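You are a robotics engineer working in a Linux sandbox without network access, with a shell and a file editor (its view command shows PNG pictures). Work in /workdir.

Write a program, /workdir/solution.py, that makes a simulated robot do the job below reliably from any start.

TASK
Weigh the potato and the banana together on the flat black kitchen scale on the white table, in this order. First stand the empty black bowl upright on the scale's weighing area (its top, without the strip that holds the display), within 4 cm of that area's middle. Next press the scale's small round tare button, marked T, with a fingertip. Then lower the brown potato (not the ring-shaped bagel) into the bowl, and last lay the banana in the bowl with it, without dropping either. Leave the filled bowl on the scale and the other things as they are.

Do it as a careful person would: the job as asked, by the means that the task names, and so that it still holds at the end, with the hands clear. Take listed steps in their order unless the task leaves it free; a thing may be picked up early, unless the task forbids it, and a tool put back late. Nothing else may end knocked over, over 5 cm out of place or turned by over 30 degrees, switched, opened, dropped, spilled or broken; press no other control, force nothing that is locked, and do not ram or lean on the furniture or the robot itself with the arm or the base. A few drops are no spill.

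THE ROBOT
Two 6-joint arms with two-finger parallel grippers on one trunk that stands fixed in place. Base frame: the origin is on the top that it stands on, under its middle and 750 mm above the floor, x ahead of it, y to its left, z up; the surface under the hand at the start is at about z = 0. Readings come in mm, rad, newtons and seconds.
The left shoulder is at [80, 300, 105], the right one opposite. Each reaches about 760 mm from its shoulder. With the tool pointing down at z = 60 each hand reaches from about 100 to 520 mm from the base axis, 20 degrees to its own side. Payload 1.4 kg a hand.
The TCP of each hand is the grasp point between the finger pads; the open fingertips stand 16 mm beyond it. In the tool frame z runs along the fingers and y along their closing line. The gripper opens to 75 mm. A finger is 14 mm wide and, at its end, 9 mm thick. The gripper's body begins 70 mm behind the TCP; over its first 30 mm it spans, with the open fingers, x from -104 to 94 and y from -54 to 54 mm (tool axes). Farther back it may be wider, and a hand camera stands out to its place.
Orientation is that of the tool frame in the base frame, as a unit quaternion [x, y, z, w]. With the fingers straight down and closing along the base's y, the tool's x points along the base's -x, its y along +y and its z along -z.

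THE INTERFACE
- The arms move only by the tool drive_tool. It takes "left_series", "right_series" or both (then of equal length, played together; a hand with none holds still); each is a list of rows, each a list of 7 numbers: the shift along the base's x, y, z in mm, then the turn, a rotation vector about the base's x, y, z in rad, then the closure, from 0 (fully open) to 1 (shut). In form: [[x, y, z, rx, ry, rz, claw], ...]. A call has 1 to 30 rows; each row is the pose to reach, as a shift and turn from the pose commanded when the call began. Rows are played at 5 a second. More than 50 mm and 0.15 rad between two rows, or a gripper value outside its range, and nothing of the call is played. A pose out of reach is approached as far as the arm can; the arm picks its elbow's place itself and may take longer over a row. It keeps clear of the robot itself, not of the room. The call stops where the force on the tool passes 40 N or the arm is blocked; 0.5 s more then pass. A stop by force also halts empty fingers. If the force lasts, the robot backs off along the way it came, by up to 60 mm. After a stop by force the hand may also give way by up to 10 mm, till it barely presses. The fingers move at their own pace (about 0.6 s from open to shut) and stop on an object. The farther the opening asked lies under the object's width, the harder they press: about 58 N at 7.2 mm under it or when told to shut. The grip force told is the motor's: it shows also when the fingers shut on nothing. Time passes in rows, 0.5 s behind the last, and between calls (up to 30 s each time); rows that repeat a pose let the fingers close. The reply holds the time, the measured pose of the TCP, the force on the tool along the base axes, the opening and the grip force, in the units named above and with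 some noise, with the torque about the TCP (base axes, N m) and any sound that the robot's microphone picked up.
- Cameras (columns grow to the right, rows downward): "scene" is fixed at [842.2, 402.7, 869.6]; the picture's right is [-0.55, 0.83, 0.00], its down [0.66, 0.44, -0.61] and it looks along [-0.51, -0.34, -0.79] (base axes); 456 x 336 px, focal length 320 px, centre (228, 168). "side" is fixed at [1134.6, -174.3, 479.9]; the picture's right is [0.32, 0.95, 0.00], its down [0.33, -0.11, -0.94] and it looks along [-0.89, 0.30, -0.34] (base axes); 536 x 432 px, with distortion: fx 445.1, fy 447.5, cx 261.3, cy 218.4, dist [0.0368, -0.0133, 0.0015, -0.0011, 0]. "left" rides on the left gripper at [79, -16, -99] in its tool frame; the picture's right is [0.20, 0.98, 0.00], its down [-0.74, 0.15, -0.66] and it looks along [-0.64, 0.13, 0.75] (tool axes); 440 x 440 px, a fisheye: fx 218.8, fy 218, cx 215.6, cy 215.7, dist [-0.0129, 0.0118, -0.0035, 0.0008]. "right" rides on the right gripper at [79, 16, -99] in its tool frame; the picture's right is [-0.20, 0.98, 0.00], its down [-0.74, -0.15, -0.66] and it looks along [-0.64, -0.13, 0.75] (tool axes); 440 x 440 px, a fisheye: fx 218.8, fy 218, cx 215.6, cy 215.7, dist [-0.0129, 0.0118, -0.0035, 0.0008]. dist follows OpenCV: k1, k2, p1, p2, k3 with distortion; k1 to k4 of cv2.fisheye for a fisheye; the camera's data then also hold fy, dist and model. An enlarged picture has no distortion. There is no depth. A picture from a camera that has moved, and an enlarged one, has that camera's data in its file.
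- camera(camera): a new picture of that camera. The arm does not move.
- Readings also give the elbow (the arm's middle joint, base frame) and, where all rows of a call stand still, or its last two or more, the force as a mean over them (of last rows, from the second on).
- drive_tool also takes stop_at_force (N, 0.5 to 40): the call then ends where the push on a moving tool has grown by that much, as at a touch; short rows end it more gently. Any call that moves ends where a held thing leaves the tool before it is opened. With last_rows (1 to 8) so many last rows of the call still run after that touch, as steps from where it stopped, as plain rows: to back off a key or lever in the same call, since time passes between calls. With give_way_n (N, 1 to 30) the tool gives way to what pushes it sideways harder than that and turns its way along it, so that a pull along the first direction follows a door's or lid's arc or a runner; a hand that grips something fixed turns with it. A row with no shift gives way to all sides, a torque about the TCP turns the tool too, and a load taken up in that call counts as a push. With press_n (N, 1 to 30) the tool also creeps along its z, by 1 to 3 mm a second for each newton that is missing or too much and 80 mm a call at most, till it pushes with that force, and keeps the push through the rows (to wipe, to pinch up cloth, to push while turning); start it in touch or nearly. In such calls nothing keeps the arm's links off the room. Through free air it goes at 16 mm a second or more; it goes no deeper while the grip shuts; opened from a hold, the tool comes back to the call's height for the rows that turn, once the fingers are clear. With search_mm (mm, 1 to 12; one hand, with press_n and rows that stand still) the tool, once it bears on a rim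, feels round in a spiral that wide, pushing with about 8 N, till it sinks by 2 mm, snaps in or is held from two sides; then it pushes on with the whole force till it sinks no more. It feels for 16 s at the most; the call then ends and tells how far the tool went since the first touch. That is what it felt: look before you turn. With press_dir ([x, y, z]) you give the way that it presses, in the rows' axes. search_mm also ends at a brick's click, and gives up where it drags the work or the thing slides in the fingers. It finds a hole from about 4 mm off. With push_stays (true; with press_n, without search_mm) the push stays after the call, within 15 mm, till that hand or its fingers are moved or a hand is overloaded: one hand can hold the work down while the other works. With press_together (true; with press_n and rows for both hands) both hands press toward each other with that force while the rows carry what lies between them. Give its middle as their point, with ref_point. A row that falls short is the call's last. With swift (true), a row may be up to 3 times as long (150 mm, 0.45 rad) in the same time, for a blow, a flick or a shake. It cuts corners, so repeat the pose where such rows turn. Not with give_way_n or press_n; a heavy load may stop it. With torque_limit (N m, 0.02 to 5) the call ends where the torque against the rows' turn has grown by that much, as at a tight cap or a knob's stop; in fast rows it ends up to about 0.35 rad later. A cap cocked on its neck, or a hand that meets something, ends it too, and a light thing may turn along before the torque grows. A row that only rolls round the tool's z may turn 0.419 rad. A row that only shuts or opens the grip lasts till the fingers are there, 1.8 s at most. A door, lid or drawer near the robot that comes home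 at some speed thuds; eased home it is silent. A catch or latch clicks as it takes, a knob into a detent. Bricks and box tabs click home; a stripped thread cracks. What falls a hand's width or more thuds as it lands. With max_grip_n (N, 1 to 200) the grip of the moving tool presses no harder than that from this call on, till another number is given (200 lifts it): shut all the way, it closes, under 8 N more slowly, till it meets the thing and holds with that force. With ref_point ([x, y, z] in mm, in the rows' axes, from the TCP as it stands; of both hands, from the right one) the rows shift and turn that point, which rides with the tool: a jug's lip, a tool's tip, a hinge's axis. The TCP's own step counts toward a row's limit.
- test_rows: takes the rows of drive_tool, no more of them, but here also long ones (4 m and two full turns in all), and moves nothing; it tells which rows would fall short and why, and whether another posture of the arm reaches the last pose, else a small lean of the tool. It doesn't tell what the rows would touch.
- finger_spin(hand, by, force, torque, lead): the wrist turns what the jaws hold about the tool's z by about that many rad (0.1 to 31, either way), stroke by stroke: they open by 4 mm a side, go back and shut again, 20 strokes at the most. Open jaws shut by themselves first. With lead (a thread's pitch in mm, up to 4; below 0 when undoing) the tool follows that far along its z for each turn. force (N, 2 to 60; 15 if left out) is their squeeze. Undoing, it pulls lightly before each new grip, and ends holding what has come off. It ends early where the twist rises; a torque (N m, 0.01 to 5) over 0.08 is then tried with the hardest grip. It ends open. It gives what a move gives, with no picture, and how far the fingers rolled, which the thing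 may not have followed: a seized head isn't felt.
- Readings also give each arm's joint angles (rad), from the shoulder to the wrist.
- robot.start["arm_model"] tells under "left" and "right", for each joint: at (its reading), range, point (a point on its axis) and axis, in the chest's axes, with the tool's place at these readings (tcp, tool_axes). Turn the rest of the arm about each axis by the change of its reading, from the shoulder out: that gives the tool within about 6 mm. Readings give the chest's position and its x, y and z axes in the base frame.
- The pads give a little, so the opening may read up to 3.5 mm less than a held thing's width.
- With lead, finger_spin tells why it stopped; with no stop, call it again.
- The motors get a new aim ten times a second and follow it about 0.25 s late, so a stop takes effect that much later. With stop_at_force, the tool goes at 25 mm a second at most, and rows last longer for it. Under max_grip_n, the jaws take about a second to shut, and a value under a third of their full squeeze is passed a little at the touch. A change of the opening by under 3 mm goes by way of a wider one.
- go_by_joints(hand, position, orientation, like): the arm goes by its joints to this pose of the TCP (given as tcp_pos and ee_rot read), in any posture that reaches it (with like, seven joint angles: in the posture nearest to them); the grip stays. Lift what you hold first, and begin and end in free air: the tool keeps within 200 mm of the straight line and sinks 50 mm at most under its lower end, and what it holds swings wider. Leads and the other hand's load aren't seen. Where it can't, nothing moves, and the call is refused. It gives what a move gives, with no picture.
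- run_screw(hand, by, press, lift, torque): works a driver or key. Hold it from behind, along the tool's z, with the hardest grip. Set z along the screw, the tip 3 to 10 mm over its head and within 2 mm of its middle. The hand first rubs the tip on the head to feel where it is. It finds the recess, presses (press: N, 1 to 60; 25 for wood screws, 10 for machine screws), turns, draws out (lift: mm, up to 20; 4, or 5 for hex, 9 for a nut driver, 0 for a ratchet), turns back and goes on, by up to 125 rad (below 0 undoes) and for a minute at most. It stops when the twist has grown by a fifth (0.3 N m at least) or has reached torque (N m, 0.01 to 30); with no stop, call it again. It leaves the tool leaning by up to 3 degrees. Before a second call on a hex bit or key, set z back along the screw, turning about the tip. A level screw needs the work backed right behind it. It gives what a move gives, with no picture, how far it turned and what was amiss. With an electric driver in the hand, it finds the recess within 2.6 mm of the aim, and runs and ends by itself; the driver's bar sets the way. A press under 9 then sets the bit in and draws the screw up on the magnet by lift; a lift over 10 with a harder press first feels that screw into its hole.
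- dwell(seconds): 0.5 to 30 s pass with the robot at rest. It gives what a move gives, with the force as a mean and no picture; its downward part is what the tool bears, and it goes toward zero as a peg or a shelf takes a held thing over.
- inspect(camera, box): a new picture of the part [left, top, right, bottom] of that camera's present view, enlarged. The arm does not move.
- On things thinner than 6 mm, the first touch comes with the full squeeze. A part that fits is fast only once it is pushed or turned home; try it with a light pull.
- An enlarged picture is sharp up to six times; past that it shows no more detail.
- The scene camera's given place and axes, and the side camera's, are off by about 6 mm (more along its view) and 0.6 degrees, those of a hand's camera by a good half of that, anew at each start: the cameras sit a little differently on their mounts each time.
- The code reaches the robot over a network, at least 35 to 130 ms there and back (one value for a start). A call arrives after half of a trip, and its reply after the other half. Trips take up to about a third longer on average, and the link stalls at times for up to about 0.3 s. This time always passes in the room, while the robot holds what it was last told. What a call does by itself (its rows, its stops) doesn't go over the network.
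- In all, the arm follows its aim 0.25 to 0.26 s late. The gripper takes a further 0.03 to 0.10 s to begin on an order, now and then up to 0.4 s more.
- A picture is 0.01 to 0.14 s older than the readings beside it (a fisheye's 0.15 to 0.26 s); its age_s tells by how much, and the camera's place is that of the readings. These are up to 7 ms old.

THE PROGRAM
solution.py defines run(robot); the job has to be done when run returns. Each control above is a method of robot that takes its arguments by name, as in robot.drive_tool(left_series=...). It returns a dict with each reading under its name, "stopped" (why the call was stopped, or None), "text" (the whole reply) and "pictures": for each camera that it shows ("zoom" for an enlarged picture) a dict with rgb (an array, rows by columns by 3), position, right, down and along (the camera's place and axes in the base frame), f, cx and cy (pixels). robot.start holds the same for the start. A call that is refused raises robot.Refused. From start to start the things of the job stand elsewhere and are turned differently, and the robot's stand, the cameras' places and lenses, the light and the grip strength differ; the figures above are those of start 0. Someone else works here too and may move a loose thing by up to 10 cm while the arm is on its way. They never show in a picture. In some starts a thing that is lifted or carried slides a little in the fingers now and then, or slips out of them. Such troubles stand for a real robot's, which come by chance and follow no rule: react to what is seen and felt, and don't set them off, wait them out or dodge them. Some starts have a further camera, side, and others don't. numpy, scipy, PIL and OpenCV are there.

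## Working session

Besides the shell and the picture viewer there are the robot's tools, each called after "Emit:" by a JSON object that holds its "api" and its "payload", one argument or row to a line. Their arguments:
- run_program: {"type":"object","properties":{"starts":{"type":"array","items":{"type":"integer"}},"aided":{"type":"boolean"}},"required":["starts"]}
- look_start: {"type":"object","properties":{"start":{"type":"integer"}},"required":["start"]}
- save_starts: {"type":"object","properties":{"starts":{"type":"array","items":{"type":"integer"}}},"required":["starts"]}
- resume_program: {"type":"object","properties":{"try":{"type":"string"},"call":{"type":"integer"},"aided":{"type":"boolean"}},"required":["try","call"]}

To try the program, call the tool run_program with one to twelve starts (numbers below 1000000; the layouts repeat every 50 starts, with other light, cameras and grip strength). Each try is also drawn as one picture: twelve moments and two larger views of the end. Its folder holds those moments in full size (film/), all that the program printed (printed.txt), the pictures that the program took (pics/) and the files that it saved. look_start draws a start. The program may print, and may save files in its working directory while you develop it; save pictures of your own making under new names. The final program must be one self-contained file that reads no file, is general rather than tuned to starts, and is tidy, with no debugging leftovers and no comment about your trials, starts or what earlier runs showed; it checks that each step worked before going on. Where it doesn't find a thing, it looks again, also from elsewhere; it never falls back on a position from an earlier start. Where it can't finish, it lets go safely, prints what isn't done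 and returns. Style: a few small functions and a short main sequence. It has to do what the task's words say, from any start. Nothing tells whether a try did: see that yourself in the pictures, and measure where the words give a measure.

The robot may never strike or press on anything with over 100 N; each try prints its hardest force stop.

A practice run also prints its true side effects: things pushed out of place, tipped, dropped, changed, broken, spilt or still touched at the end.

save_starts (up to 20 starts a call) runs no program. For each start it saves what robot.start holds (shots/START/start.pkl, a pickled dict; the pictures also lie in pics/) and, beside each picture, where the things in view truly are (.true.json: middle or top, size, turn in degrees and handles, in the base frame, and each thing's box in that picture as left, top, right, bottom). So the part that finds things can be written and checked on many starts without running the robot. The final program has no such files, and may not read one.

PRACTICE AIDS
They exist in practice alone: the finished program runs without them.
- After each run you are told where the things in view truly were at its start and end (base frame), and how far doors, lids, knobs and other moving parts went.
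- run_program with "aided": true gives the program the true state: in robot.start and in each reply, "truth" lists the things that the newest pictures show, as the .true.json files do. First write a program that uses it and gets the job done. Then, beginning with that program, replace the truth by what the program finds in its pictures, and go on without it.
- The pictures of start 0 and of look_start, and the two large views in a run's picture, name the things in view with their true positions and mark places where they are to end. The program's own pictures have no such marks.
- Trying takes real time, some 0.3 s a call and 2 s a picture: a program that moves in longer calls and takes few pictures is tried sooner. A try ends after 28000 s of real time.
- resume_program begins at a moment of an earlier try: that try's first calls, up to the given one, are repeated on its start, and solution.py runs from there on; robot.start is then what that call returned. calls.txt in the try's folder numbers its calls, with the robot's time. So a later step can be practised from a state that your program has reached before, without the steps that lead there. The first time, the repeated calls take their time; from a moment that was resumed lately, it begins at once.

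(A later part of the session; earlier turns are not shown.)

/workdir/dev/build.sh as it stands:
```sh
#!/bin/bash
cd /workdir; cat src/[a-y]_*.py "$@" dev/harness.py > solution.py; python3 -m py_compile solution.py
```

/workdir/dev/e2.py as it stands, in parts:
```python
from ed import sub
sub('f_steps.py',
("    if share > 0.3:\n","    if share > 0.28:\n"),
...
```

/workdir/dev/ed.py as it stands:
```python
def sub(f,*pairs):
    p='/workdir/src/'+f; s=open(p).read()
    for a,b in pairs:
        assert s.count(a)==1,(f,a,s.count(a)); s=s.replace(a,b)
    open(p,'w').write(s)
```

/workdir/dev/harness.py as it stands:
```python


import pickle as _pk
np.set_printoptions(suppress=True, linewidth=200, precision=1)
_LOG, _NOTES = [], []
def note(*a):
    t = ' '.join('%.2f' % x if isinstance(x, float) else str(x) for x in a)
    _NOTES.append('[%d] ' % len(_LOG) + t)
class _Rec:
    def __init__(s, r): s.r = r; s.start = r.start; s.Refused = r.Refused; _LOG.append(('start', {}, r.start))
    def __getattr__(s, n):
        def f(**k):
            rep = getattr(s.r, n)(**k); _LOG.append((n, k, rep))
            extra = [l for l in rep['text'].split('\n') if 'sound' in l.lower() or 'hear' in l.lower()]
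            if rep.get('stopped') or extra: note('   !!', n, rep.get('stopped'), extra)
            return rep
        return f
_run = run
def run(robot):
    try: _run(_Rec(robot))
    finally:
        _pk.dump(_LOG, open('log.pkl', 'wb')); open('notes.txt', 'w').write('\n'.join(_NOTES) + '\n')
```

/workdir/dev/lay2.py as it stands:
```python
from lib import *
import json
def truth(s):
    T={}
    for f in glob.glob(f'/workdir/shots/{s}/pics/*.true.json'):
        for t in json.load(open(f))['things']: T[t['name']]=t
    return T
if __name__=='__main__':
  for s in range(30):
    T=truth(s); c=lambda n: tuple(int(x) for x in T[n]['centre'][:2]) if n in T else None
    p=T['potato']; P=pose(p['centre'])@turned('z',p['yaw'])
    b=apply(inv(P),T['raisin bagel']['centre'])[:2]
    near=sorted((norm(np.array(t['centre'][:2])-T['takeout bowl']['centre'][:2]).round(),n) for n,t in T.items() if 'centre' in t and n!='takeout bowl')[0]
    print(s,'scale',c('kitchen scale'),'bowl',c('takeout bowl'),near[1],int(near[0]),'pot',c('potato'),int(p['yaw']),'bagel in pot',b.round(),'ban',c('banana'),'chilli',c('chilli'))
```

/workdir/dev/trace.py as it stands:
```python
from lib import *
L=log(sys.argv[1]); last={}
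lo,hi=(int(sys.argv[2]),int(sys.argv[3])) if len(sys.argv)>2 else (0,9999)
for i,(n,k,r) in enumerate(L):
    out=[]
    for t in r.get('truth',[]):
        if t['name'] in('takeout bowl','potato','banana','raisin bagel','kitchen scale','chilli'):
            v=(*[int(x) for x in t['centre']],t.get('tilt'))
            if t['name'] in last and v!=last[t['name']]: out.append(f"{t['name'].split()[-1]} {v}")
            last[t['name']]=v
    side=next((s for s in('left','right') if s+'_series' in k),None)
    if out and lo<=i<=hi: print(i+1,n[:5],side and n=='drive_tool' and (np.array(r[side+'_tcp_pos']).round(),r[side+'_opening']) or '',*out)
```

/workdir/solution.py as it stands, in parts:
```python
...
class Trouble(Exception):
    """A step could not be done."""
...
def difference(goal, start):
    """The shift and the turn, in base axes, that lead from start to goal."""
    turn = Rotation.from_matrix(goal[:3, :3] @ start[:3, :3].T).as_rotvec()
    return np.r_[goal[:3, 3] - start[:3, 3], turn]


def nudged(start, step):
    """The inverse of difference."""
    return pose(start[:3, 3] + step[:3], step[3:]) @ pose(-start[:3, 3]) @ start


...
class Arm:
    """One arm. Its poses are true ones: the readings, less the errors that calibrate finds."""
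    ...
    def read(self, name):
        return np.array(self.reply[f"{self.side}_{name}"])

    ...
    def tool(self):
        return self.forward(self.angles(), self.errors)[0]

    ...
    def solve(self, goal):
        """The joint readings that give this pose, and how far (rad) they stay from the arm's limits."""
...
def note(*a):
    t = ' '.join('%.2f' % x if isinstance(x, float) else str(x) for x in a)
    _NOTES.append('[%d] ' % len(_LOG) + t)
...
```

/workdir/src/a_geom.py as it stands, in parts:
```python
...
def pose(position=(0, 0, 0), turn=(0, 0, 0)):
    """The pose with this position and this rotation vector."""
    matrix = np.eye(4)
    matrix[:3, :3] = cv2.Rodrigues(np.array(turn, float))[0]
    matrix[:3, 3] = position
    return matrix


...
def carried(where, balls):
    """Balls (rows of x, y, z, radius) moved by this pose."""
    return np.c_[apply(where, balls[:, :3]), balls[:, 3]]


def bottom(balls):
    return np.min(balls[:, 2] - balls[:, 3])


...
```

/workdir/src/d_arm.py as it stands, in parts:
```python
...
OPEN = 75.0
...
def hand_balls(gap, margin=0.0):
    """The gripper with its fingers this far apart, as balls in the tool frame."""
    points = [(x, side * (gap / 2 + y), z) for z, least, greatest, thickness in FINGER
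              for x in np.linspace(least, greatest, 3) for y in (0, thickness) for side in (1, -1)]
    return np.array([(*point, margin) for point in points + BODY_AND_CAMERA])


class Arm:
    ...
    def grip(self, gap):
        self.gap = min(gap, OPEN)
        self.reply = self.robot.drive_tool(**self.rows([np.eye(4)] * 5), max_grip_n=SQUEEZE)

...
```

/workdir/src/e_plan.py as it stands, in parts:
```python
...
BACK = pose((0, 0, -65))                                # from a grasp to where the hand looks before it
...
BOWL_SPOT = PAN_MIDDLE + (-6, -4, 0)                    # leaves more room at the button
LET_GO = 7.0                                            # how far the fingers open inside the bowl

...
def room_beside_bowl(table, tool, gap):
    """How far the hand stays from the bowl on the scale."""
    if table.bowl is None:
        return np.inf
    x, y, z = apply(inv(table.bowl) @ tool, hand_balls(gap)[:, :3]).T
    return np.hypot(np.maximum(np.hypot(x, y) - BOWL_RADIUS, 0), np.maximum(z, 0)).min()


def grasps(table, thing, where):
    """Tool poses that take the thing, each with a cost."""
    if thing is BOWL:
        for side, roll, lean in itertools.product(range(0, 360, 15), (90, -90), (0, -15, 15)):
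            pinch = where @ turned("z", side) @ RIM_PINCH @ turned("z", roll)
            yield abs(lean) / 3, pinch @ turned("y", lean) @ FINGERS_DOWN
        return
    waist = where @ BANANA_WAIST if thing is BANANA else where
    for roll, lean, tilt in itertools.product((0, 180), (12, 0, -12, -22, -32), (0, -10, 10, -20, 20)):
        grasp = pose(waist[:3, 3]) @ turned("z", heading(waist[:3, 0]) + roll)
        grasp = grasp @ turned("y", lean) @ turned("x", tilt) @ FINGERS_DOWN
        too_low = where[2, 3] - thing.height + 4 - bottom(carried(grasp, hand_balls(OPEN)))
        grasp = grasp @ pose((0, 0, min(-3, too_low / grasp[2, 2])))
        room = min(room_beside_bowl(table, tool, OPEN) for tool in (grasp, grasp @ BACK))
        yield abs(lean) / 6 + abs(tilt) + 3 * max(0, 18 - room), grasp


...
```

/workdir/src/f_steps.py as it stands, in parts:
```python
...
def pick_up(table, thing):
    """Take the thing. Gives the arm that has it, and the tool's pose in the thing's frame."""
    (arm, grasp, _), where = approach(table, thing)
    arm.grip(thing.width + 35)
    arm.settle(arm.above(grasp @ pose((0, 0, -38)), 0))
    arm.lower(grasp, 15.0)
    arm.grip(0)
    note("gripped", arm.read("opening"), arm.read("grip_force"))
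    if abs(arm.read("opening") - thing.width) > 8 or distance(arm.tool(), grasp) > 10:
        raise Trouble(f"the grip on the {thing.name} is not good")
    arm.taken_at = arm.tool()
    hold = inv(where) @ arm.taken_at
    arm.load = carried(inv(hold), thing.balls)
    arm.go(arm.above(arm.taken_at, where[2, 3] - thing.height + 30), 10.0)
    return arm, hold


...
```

```bash
cd /workdir/dev; grep -h gripped ../runs/011*/notes.txt | awk '{printf "%s ", $3} NR%3==0{print ""}'; sed -n '/plan banana/,$p' ../runs/011_start6/notes.txt | tail -22 | cut -c1-200; python3 trace.py 011_start6 122 140 | cut -c1-220
```

```text
11.3 58.9 29.3 
11.3 58.9 28.9 
10.7 59.5 29.1 
11.2 59.2 28.5 
11.1 60.2 29.5 
11.2 59.6 29.6 
11.2 59.5 28.5 
10.7 57.9 24.0 
11.0 59.3 29.6 
10.8 57.3 31.6 
[113] bowl off 11.24
[113] area potato 2819.564
[113] find potato [90. 84. 40. 26.] [258.3  29.2  46. ]
[115] find banana [99. 99. 86. 82.] [454.7 -70.2  17.5]
[116] passes right 9 every row is in reach
[117] passes right 8 every row is in reach
[118] passes right 8 every row is in reach
[119] passes right 8 every row is in reach
[119] plan banana right 38.45 [432.  -89.1  34.8] [-10.   20.1 -52.4] [217.3  -4.6 103.6] [-24.6  20.  -47.4]
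[122] find banana [89. 76. 54. 28.] [454.  -74.6  17.5]
[122] seen [-0.8 -4.4 -0. ] [-0.   0.  -0.7]
[127] lower [ 1.2  0.7 -0.9] [5.2 1.1 0.6]
[128] gripped 24.0 21.2
[130] in hand 0.45 [-0.7  0.4  2.5] [-0.   5.6  2.4] 22.4
[133] in hand 0.55 [ 0.9  0.5 -0.2] [-0.   0.4 -0.5] 19.7
[133] find bowl [58. 13. 12.] [256.   16.2  88. ]
[138] lower [ 0.7 -0.5  0. ] [ 0.5 -0.2  3.5]
[138] placed banana [231.9  -1.7  66.9]
[145] find bowl [68. 16. 15. 13.] [254.2  17.4  88. ]
[145] bowl off 12.60
[145] area banana 3760.1511
[145] area potato 3072.5476
128 drive (array([420., -76.,  40.]), 24.0) banana (445, -59, 17, None)
129 drive (array([421., -77.,  69.]), 22.4) banana (445, -60, 42, None)
131 drive (array([420., -79., 140.]), 20.7) banana (446, -58, 116, None)
132 drive (array([204.,  12., 184.]), 19.7) banana (219, 9, 144, None)
134 drive (array([203.,  15., 128.]), 19.8) banana (219, 12, 88, None)
135 drive (array([205.,  16., 126.]), 19.8) banana (219, 13, 85, None)
136 drive (array([203.,  18., 107.]), 19.2) bowl (244, 30, 53, 1) potato (245, 46, 46, 10) banana (218, 17, 68, None)
137 drive (array([203.,  17., 105.]), 19.0) bowl (244, 30, 53, 0) banana (219, 16, 66, None)
138 drive (array([204.,  15., 102.]), 18.6) bowl (244, 31, 53, 0) banana (220, 15, 64, None)
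139 drive (array([202.,  18., 106.]), 25.6) bowl (243, 33, 53, 0) potato (244, 49, 46, 12) banana (216, 16, 61, None)
140 drive (array([214.,  -2., 121.]), 25.6) bowl (243, 32, 53, 0) potato (244, 48, 46, 10) banana (216, 15, 60, None)
141 drive (array([214.,  -3., 142.]), 25.6) banana (216, 16, 60, None)
```

```bash
cd /workdir/dev; cat tplan.py; ls ../shots; grep -h " plan " ../runs/01[01]*/notes.txt | cut -d']' -f2- | cut -c1-130 | sort -k2,2 -s | grep -v bowl
```

```text
from lay2 import *
import lib
lib.note=lambda *a: print('   ',*[('%.1f'%x if isinstance(x,float) else x) for x in a]) if a[0]=='plan' and a[1]!='bowl' else None
class R:
    def __init__(s,st): s.start=st; s.n=0
    def test_rows(s,**k): s.n+=1; return {'text':'ok'}
for s in map(int,sys.argv[1:]):
    st=load(s); T=truth(s); r=R(st); print('start',s)
    P=Picture(st['pictures']['scene'])
    q=lib.note; lib.note=lambda *a:None
    sc=find(P,SCALE,(330,0),300); ban=find(P,BANANA,(330,0),300)
    tb=NS(arms=[Arm(r,h) for h in('left','right')],scale=sc,bowl=raised(pose(apply(sc,BOWL_SPOT)),70),potato=None)
    t=time.time()
    pl=plan_move(tb,BANANA,ban); bed=pl.drop_off@inv(pl.grasp)@ban; tb.aside=apply(turned('z',heading(bed[:3,0]-bed[:3,1])),(10,0,0)); lib.note=q
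    w=pose(T['potato']['centre'])@turned('z',T['potato']['yaw'])
    pl=plan_move(tb,POTATO,w); h=inv(w)@pl.grasp; d=nestled(tb,POTATO,pl.arm,h,pl.drop_off); p=d@inv(h)
    print('      room',room_beside_bowl(tb,pl.grasp,75).round(),'potato',(inv(tb.bowl)@pl.drop_off@inv(h))[:3,3],'->',(inv(tb.bowl)@p)[:3,3],'tilt',p[2,:2]*57,'aside',tb.aside[:2],d[:3,2]*57)
    tb.potato=pose((*p[:2,3],46))@turned('z',heading(p[:3,0]))
    pl=plan_move(tb,BANANA,ban); h=inv(ban)@pl.grasp; d=nestled(tb,BANANA,pl.arm,h,pl.drop_off); W=inv(tb.bowl)@d@inv(h)
    print('      banana',(inv(tb.bowl)@pl.drop_off@inv(h))[:3,3],'->',W[:3,3],Rotation.from_matrix(W[:3,:3]).as_euler('ZYX',degrees=True),'ends',*apply(W,BANANA_BALLS[[0,-1],:3]).round(),'time %.0f'%(time.time()-t))
0
1
10
11
12
13
14
15
16
17
18
19
2
20
21
22
23
24
25
26
27
28
29
3
4
5
50
53
56
58
59
6
60
62
64
66
69
7
8
9
 plan banana left 13.47 [223.9 132.   20.9] [ 11.8  -0.8 -55.8] [432.3  84.2  95.6] [ 37.7  20.2 -37.7]
 plan banana left 18.15 [223.2 132.   21.1] [ 21.3  -1.4 -52.8] [430.9  85.3  93.2] [ 39.5  21.3 -35.2]
 plan banana left 15.75 [215.9  72.   20.9] [ 11.8  -0.5 -55.8] [428.5   6.3  96.4] [ 41.4  12.2 -37.3]
 plan banana left 17.37 [215.9  72.   20.9] [ 11.8  -0.5 -55.8] [441.3  -3.   92.9] [ 38.6   8.6 -41. ]
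 plan banana left 13.77 [178.4 124.1  20.9] [ 11.8  -0.9 -55.8] [391.7  65.8  97.2] [ 41.6  12.6 -36.9]
 plan banana left 17.93 [178.5 124.   20.9] [ 11.8  -0.9 -55.8] [386.8  65.7  95.9] [ 31.8  23.6 -41. ]
 plan banana left 13.56 [224.7 127.6  20.9] [ 11.8  -0.7 -55.8] [431.2  82.   95.6] [ 37.7  20.1 -37.7]
 plan banana left 24.67 [224.6 127.6  20.9] [ 11.8  -0.7 -55.8] [439.3  85.7 102.3] [ 31.8  23.6 -41. ]
 plan banana left 13.61 [226.8 120.5  20.9] [ 11.8  -0.6 -55.8] [438.9  65.8  95.3] [ 37.7  20.  -37.8]
 plan banana left 17.26 [226.6 120.6  20.9] [ 11.8  -0.6 -55.8] [455.7  63.6  92.9] [ 36.   16.5 -41. ]
 plan banana left 21.76 [178.6  62.8  20.9] [ 11.8  -0.8 -55.8] [388.6  -3.5  95.5] [ 41.1  11.8 -37.7]
 plan banana left 28.42 [178.5  62.7  20.9] [ 11.8  -0.8 -55.8] [408.4 -27.   95. ] [ 38.8  -7.8 -41. ]
 plan banana left 31.99 [420.4  18.6  28.2] [ 12.2   9.2 -54.9] [255.3  78.8  98.4] [  1.6 -19.9 -53.4]
 plan banana left 35.10 [420.4  18.6  28.2] [ 12.2   9.2 -54.9] [271.   81.   98.4] [  9.5 -17.6 -53.4]
 plan banana left 28.79 [411.   19.1  20.9] [ 11.8  -0.7 -55.8] [212.   87.9  92.5] [ -9.9 -26.2 -49.6]
 plan banana left 33.21 [411.1  19.   20.9] [ 11.8  -0.7 -55.8] [236.6  80.3  97.6] [ 12.6 -33.4 -44.4]
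 plan banana left 13.78 [233.6 123.6  20.9] [ 11.8  -0.5 -55.8] [444.2  66.8  95.4] [ 37.7  20.  -37.8]
 plan banana left 18.10 [233.5 123.6  20.9] [ 11.8  -0.5 -55.8] [446.7  67.9  94.9] [ 31.8  23.6 -41. ]
 plan banana left 14.91 [214.8 112.4  20.9] [ 11.8  -0.6 -55.8] [418.2  48.9  95.5] [ 37.5  19.6 -38.2]
 plan banana left 17.48 [214.9 112.4  20.9] [ 11.8  -0.7 -55.8] [428.7  43.7  95. ] [ 36.   16.5 -41. ]
 plan banana left 13.82 [231.1 122.7  20.9] [ 11.8  -0.2 -55.8] [443.2  72.   95.5] [ 37.7  20.1 -37.7]
 plan banana left 19.34 [231.2 122.8  20.9] [ 11.8  -0.2 -55.8] [446.9  71.9  97.1] [ 31.8  23.6 -41. ]
 plan banana left 18.51 [171.4 162.8  28.2] [ 12.2   9.2 -54.9] [386.3  38.8  95. ] [ 21.  -39.  -35.9]
 plan banana left 18.42 [171.4 162.8  28.2] [ 12.2   9.2 -54.9] [388.8  41.8  95. ] [ 21.  -39.  -35.9]
 plan banana left 14.00 [177.1 108.4  20.9] [ 11.8  -0.6 -55.8] [389.9  53.1  96.8] [ 41.5  12.4 -37.1]
 plan banana left 17.80 [177.1 108.4  20.9] [ 11.8  -0.6 -55.8] [380.4  57.   96.3] [ 31.8  23.6 -41. ]
 plan banana left 14.44 [239.5 108.9  20.9] [ 11.8  -0.5 -55.8] [446.4  57.8  95.3] [ 37.6  19.9 -37.9]
 plan banana left 19.89 [238.6 108.9  21.1] [ 21.3  -0.9 -52.8] [440.7  65.2  94.6] [ 34.2  29.  -35.2]
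 plan banana left 14.27 [219.7 118.   20.9] [ 11.8  -0.6 -55.8] [422.5  59.   95.4] [ 37.5  19.8 -38. ]
 plan banana left 20.70 [219.6 117.9  20.9] [ 11.8  -0.6 -55.8] [426.6  60.5  96.6] [ 31.8  23.6 -41. ]
 plan banana right 32.56 [428.4 -88.6  34.3] [  1.1  19.5 -53.6] [215.2  -2.3  99.8] [-15.1  19.5 -51.4]
 plan banana right 38.45 [432.  -89.1  34.8] [-10.   20.1 -52.4] [217.3  -4.6 103.6] [-24.6  20.  -47.4]
 plan banana right 29.80 [170.5 179.5  20.9] [ 11.8  -0.9 -55.8] [309.8 101.9  96.6] [-16.6  39.9 -37.2]
 plan banana right 29.52 [169.2 179.6  21.1] [ 21.3  -1.5 -52.8] [312.3  99.7  93.2] [-17.   41.5 -35.2]
 plan banana left 29.34 [409.7  17.2  28.2] [ 12.2   9.2 -54.9] [227.6  83.   98.4] [ -6.7 -18.9 -53.4]
 plan banana left 43.09 [411.8  18.9  20.5] [  0.  -0. -57.] [229.6  74.2 103.5] [ -9.1 -31.9 -46.3]
 plan potato right 22.53 [ 356.2 -145.7   26.8] [ -5.   20.8 -52.8] [411.2  41.7  48.8] [ 18.1  11.4 -52.8]
 plan potato right 27.22 [ 502.8 -212.    26.8] [  8.1  19.8 -52.8] [399.4 -31.3  48.8] [ 15.1  15.1 -52.8]
 plan potato right 23.55 [ 236.8 -204.7   27. ] [  0.   0. -57.] [370.4  21.9  55.1] [ 14.8  15.4 -52.8]
 plan potato right 24.99 [ 494.4 -187.7   26.9] [  2.7  11.5 -55.8] [419.4  34.   51.4] [  8.6  18.2 -53.3]
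 plan potato right 26.85 [ 418.6 -159.4   27. ] [  0.  -0. -57.] [427.2  18.5  55.4] [ 16.1  14.  -52.8]
 plan potato right 73.42 [ 286.3 -179.8   26.8] [ 21.1   3.  -52.8] [359.2 -40.7  48.8] [ 20.    7.3 -52.8]
 plan potato left 41.44 [247.1 322.3  27. ] [  0.   0. -57.] [247.9 122.9  58.6] [ 15.5 -14.6 -52.8]
 plan potato left 48.74 [228.1 368.5  34.8] [ -9.  -20.6 -52.4] [228.7 132.2  66. ] [ -2.7  -1.3 -56.9]
 plan potato right 15.61 [ 275.4 -287.5   26.9] [  5.  -10.8 -55.8] [432.4  18.8  51.3] [  8.9  18.  -53.4]
 plan potato right 16.55 [ 298.8 -301.8   26.9] [  9.5  -7.1 -55.8] [406.5   1.   51.3] [  8.8  18.  -53.4]
 plan potato right 15.94 [ 258.6 -197.    26.9] [  8.9  -7.9 -55.8] [431.4  24.1  51.3] [  8.8  18.  -53.4]
 plan potato right 17.67 [ 261.9 -233.3   26.8] [ -6.2  20.4 -52.8] [356.3  64.5  48.8] [ -5.2  20.7 -52.8]
 plan potato right 17.81 [ 255.6 -208.6   26.8] [  9.5 -19.1 -52.8] [361.2  15.2  48.8] [  7.3  20.1 -52.8]
 plan potato right 21.79 [ 426.4 -242.8   26.9] [  2.  -11.7 -55.8] [434.7   9.9  51.3] [  9.   17.8 -53.4]
 plan potato right 16.40 [ 289.7 -252.    26.9] [  5.   10.8 -55.8] [410.7  11.   51.3] [  8.7  18.1 -53.3]
 plan potato left 33.19 [409.8 221.5  28.2] [  8.2  12.9 -54.9] [254.5  17.9  51.9] [ 15.2   3.9 -54.8]
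 plan potato right 17.99 [ 250.  -187.7   26.8] [ -4.3  20.9 -52.8] [349.9  76.6  48.8] [ -9.4  19.2 -52.8]
 plan potato right 17.95 [ 252.3 -193.9   26.8] [-10.3  18.7 -52.8] [349.9  76.6  48.8] [ -9.4  19.2 -52.8]
 plan potato left 46.76 [228.2 368.5  34.8] [ -8.8 -20.7 -52.4] [233.7 127.8  65.8] [ -5.2  -5.2 -56.5]
```

```bash
cd /workdir/dev; cat > e3.py <<'EOF'
from ed import sub
sub('e_plan.py',
('''        too_low = where[2, 3] - thing.height + 4 - bottom(carried(grasp, hand_balls(OPEN)))
        grasp = grasp @ pose((0, 0, min(-3, too_low / grasp[2, 2])))
        room = min(room_beside_bowl(table, tool, OPEN) for tool in (grasp, grasp @ BACK))
        yield abs(lean) / 6 + abs(tilt) + 3 * max(0, 18 - room), grasp
''','''        too_low = where[2, 3] - thing.height + 4 - bottom(carried(grasp, hand_balls(min(OPEN, thing.width + LEEWAY))))
        shallow = max(3, -too_low / grasp[2, 2])
        grasp = grasp @ pose((0, 0, -shallow))
        room = min(room_beside_bowl(table, tool, OPEN) for tool in (grasp, grasp @ BACK))
        yield abs(lean) / 6 + abs(tilt) + 4 * max(0, shallow - 10) + 3 * max(0, 18 - room), grasp
'''),
('''LET_GO = 7.0 ''','''LEEWAY = 35.0                                           # how much wider than a thing the fingers are as they take it
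LET_GO = 7.0 '''))
sub('f_steps.py',("arm.grip(thing.width + 35)","arm.grip(thing.width + LEEWAY)"))
EOF
python3 e3.py; nproc; for s in 6 8 9 56 58 59 21 22 23 24 25 26 27 29; do echo $s; done | xargs -P 4 -I{} sh -c 'OMP_NUM_THREADS=1 python3 tplan.py {} > /tmp/tp{}.txt 2>&1'; for s in 6 8 9 56 58 59 21 22 23 24 25 26 27 29; do cat /tmp/tp$s.txt | grep -v room | cut -c1-150; done
```

```text
2
start 6
    plan potato left 22.5 [404.4 238.9  26.9] [ 11.6   2.5 -55.8] [258.1   0.7  51.9] [ 17.1  -8.8 -53.7]
    plan banana right 27.1 [428.6 -84.1  26.6] [  0.6   9.9 -56.1] [294.1  32.   96.4] [ 27.1   0.4 -50.1]
      banana [ 19.7  27.7 -15.2] -> [ 20.   27.5 -15.3] [-28.4 -28.   23.4] ends [-42.  24. -59.] [ 84. -42.  17.] time 16
start 8
    plan potato left 43.0 [246.4 329.1  34.3] [-12.5  14.9 -53.6] [246.3 110.8  61.2] [ 12.1   4.2 -55.5]
    plan banana right 29.4 [422.8  18.8  26.6] [  0.6   9.9 -56.1] [279.2 144.1  96.4] [ 26.5   6.1 -50.1]
      banana [ 13.5  31.2 -15.2] -> [ 13.5  30.8 -15.7] [-15.4 -27.7  23.1] ends [-46.  14. -59.] [ 91. -23.  16.] time 22
start 9
    plan potato left 61.2 [230.4 374.7  34.3] [  3.  -19.3 -53.6] [237.  114.7  63.2] [ -1.8  -5.2 -56.7]
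    plan banana right 29.0 [412.4  17.3  26.6] [  0.5   9.9 -56.1] [252.3 157.3  96.4] [ 21.7  16.3 -50.1]
      banana [ -0.4  34.  -15.2] -> [ -0.1  33.5 -15.8] [  8.5 -27.8  22.7] ends [-48.  -6. -59.] [93. 16. 16.] time 23
start 56
    plan potato left 23.1 [403.9 238.8  26.8] [ 20.9   4.4 -52.8] [237.3  34.   48.8] [-11.3 -18.1 -52.8]
    plan banana right 28.8 [411.2 -60.6  20.5] [  0.  -0. -57.] [278.4  54.7 101.3] [ 32.2   8.1 -46.3]
      banana [19.7 27.7 -4.6] -> [21.3 30.2 -9.8] [-28.7 -23.5  27.8] ends [-42.  29. -51.] [ 88. -41.  13.] time 17
start 58
    plan potato left 43.1 [246.4 329.1  34.3] [-12.5  14.9 -53.6] [240.2 121.3  61.2] [ 12.3   4.4 -55.5]
    plan banana right 29.5 [420.4  27.   26.6] [  0.4   9.9 -56.1] [273.2 154.6  96.4] [ 26.5   6.1 -50.1]
      banana [ 13.5  31.2 -15.2] -> [ 13.5  29.9 -16. ] [-15.6 -27.8  22.3] ends [-46.  13. -59.] [ 91. -24.  16.] time 23
start 59
    plan potato left 50.3 [230.9 371.6  27.5] [  1.5  -9.8 -56.1] [253.5 126.   55.3] [  6.4 -17.1 -54. ]
    plan banana left 37.8 [433.3  28.7  27.4] [ 12.1   9.3 -54.9] [274.3  83.1  97.5] [  5.7 -19.2 -53.4]
      banana [ 25.5 -22.5 -15.5] -> [ 24.8 -22.3 -16.4] [-123.1  -28.2   20.8] ends [ 26.  40. -59.] [-50. -79.  17.] time 23
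start 21
    plan potato right 26.7 [ 479.  -170.6   26.8] [ 18.5  10.7 -52.8] [394.6 -21.8  48.8] [ 15.1  15.1 -52.8]
    plan banana left 17.4 [216.3  71.   20.9] [ 11.8  -0.6 -55.8] [423.7  15.8  92.9] [ 36.   16.5 -41. ]
      banana [  6.7  33.3 -13. ] -> [  7.5  34.1 -14.4] [ -5.2 -27.3  26.5] ends [-47.   8. -59.] [95. -4. 15.] time 17
start 22
    plan potato right 20.3 [ 317.4 -196.1   26.8] [ 12.2 -17.5 -52.8] [395.8  86.9  48.8] [ 21.1   3.  -52.8]
    plan banana left 35.2 [215.8 181.7  20.9] [ 11.8  -0.7 -55.8] [443.3  90.6  94.8] [ 36.3 -15.7 -41. ]
      banana [ 29.2  17.3 -11.1] -> [ 31.7  20.  -13.4] [-52.5 -29.4  24.6] ends [-25.  41. -59.] [ 61. -69.  20.] time 38
start 23
    plan potato right 23.5 [ 407.2 -216.2   26.8] [ 15.9 -14.3 -52.8] [347.   21.8  48.8] [  2.9  21.2 -52.8]
    plan banana left 22.8 [174.9 119.7  21.1] [ 21.3  -1.8 -52.8] [366.5  64.8  99.7] [ 39.5  21.3 -35.2]
      banana [-0.4 34.  -6.2] -> [ -4.4  36.2 -12.6] [ 12.8 -25.2  28.4] ends [-50.  -6. -56.] [92. 27. 13.] time 23
start 24
    plan potato right 17.5 [ 295.8 -229.6   26.9] [  3.3  11.4 -55.8] [398.1  30.8  51.7] [  8.4  18.4 -53.3]
    plan banana left 16.5 [209.9 131.1  20.9] [ 11.8  -0.7 -55.8] [409.9  78.8  94.4] [ 31.8  23.6 -41. ]
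      banana [ -0.4  34.  -11.6] -> [ -0.7  37.3 -13.9] [  6.8 -28.5  25.5] ends [-48.  -0. -59.] [92. 18. 18.] time 16
start 25
    plan potato right 18.4 [ 332.5 -185.7   26.9] [ 10.3  -5.9 -55.8] [351.   81.1  50.9] [  2.5  19.  -53.7]
    plan banana right 28.9 [165.8 177.7  21.1] [ 21.3  -1.3 -52.8] [322.8 125.7  93.2] [ 10.6  43.6 -35.2]
      banana [-25.5  22.5 -12.6] -> [-26.2  22.4 -14.5] [ 55.8 -25.9  26.5] ends [-30. -39. -58.] [50. 81. 13.] time 22
start 26
Traceback (most recent call last):
  File "/workdir/dev/tplan.py", line 12, in <module>
    tb=NS(arms=[Arm(r,h) for h in('left','right')],scale=sc,bowl=raised(pose(apply(sc,BOWL_SPOT)),70),potato=None)
                                                                             ~~~~~^^^^^^^^^^^^^^
  File "/workdir/src/a_geom.py", line 40, in apply
    return np.asarray(points, float) @ where[:3, :3].T + where[:3, 3]
                                       ~~~~~^^^^^^^^
TypeError: 'NoneType' object is not subscriptable
start 27
    plan potato right 24.2 [ 449.1 -144.6   26.9] [ -2.3  11.6 -55.8] [402.1  32.1  51.6] [  8.5  18.4 -53.3]
    plan banana left 16.2 [215.6 131.1  20.9] [ 11.8  -0.7 -55.8] [413.9  80.   93.8] [ 31.8  23.6 -41. ]
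      banana [ -0.4  34.  -12.2] -> [ -1.1  37.1 -13.9] [  8.  -28.3  25.6] ends [-48.  -1. -59.] [92. 19. 18.] time 7
start 29
    plan potato right 17.4 [ 317.6 -278.5   26.9] [  7.5   9.2 -55.8] [418.9  23.5  51.3] [  8.7  18.1 -53.3]
    plan banana left 17.7 [232.  123.7  20.9] [ 11.8  -0.8 -55.8] [430.6  71.5  94.9] [ 31.8  23.6 -41. ]
      banana [ -0.4  34.  -11.1] -> [ -2.4  37.2 -13.9] [  9.7 -28.5  25.4] ends [-48.  -3. -59.] [91. 22. 18.] time 8
```

```bash
cd /workdir/dev; cat > inject.py <<'EOF'


_go, _dropped, _rng = Arm.go, set(), []
def _go2(self, goal, pace=30.0, **o):
    if not _rng: _rng.append(np.random.default_rng(int(self.robot.start['pictures']['scene']['rgb'].sum())))
    key = len(self.load)
    if key and key not in _dropped and not o and _rng[0].random() < 0.4:
        _dropped.add(key)
        mid = nudged(self.tool(), difference(goal, self.tool()) * _rng[0].uniform(.3, .9))
        _go(self, mid if self.solve(mid)[1] > 0.05 else goal, pace)
        note('INJECTED DROP', key, self.tool()[:3, 3])
        self.grip(self.read('opening') + 20); self.grip(0)
        raise Trouble('test drop')
    _go(self, goal, pace, **o)
Arm.go = _go2
EOF
./build.sh dev/inject.py; tail -45 ../solution.py | head -20
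```

```text
            steps[0][0](table)
            steps.pop(0)
        print("Done: the potato and the banana are in the tared bowl on the scale.")
    except (Trouble, robot.Refused) as trouble:
        print(f"{trouble}. Not done: {', '.join(name for _, name in steps)}.")
        recover(table)
    with suppress(Trouble, robot.Refused):
        table.park()


_go, _dropped, _rng = Arm.go, set(), []
def _go2(self, goal, pace=30.0, **o):
    if not _rng: _rng.append(np.random.default_rng(int(self.robot.start['pictures']['scene']['rgb'].sum())))
    key = len(self.load)
    if key and key not in _dropped and not o and _rng[0].random() < 0.4:
        _dropped.add(key)
        mid = nudged(self.tool(), difference(goal, self.tool()) * _rng[0].uniform(.3, .9))
        _go(self, mid if self.solve(mid)[1] > 0.05 else goal, pace)
        note('INJECTED DROP', key, self.tool()[:3, 3])
        self.grip(self.read('opening') + 20); self.grip(0)
```

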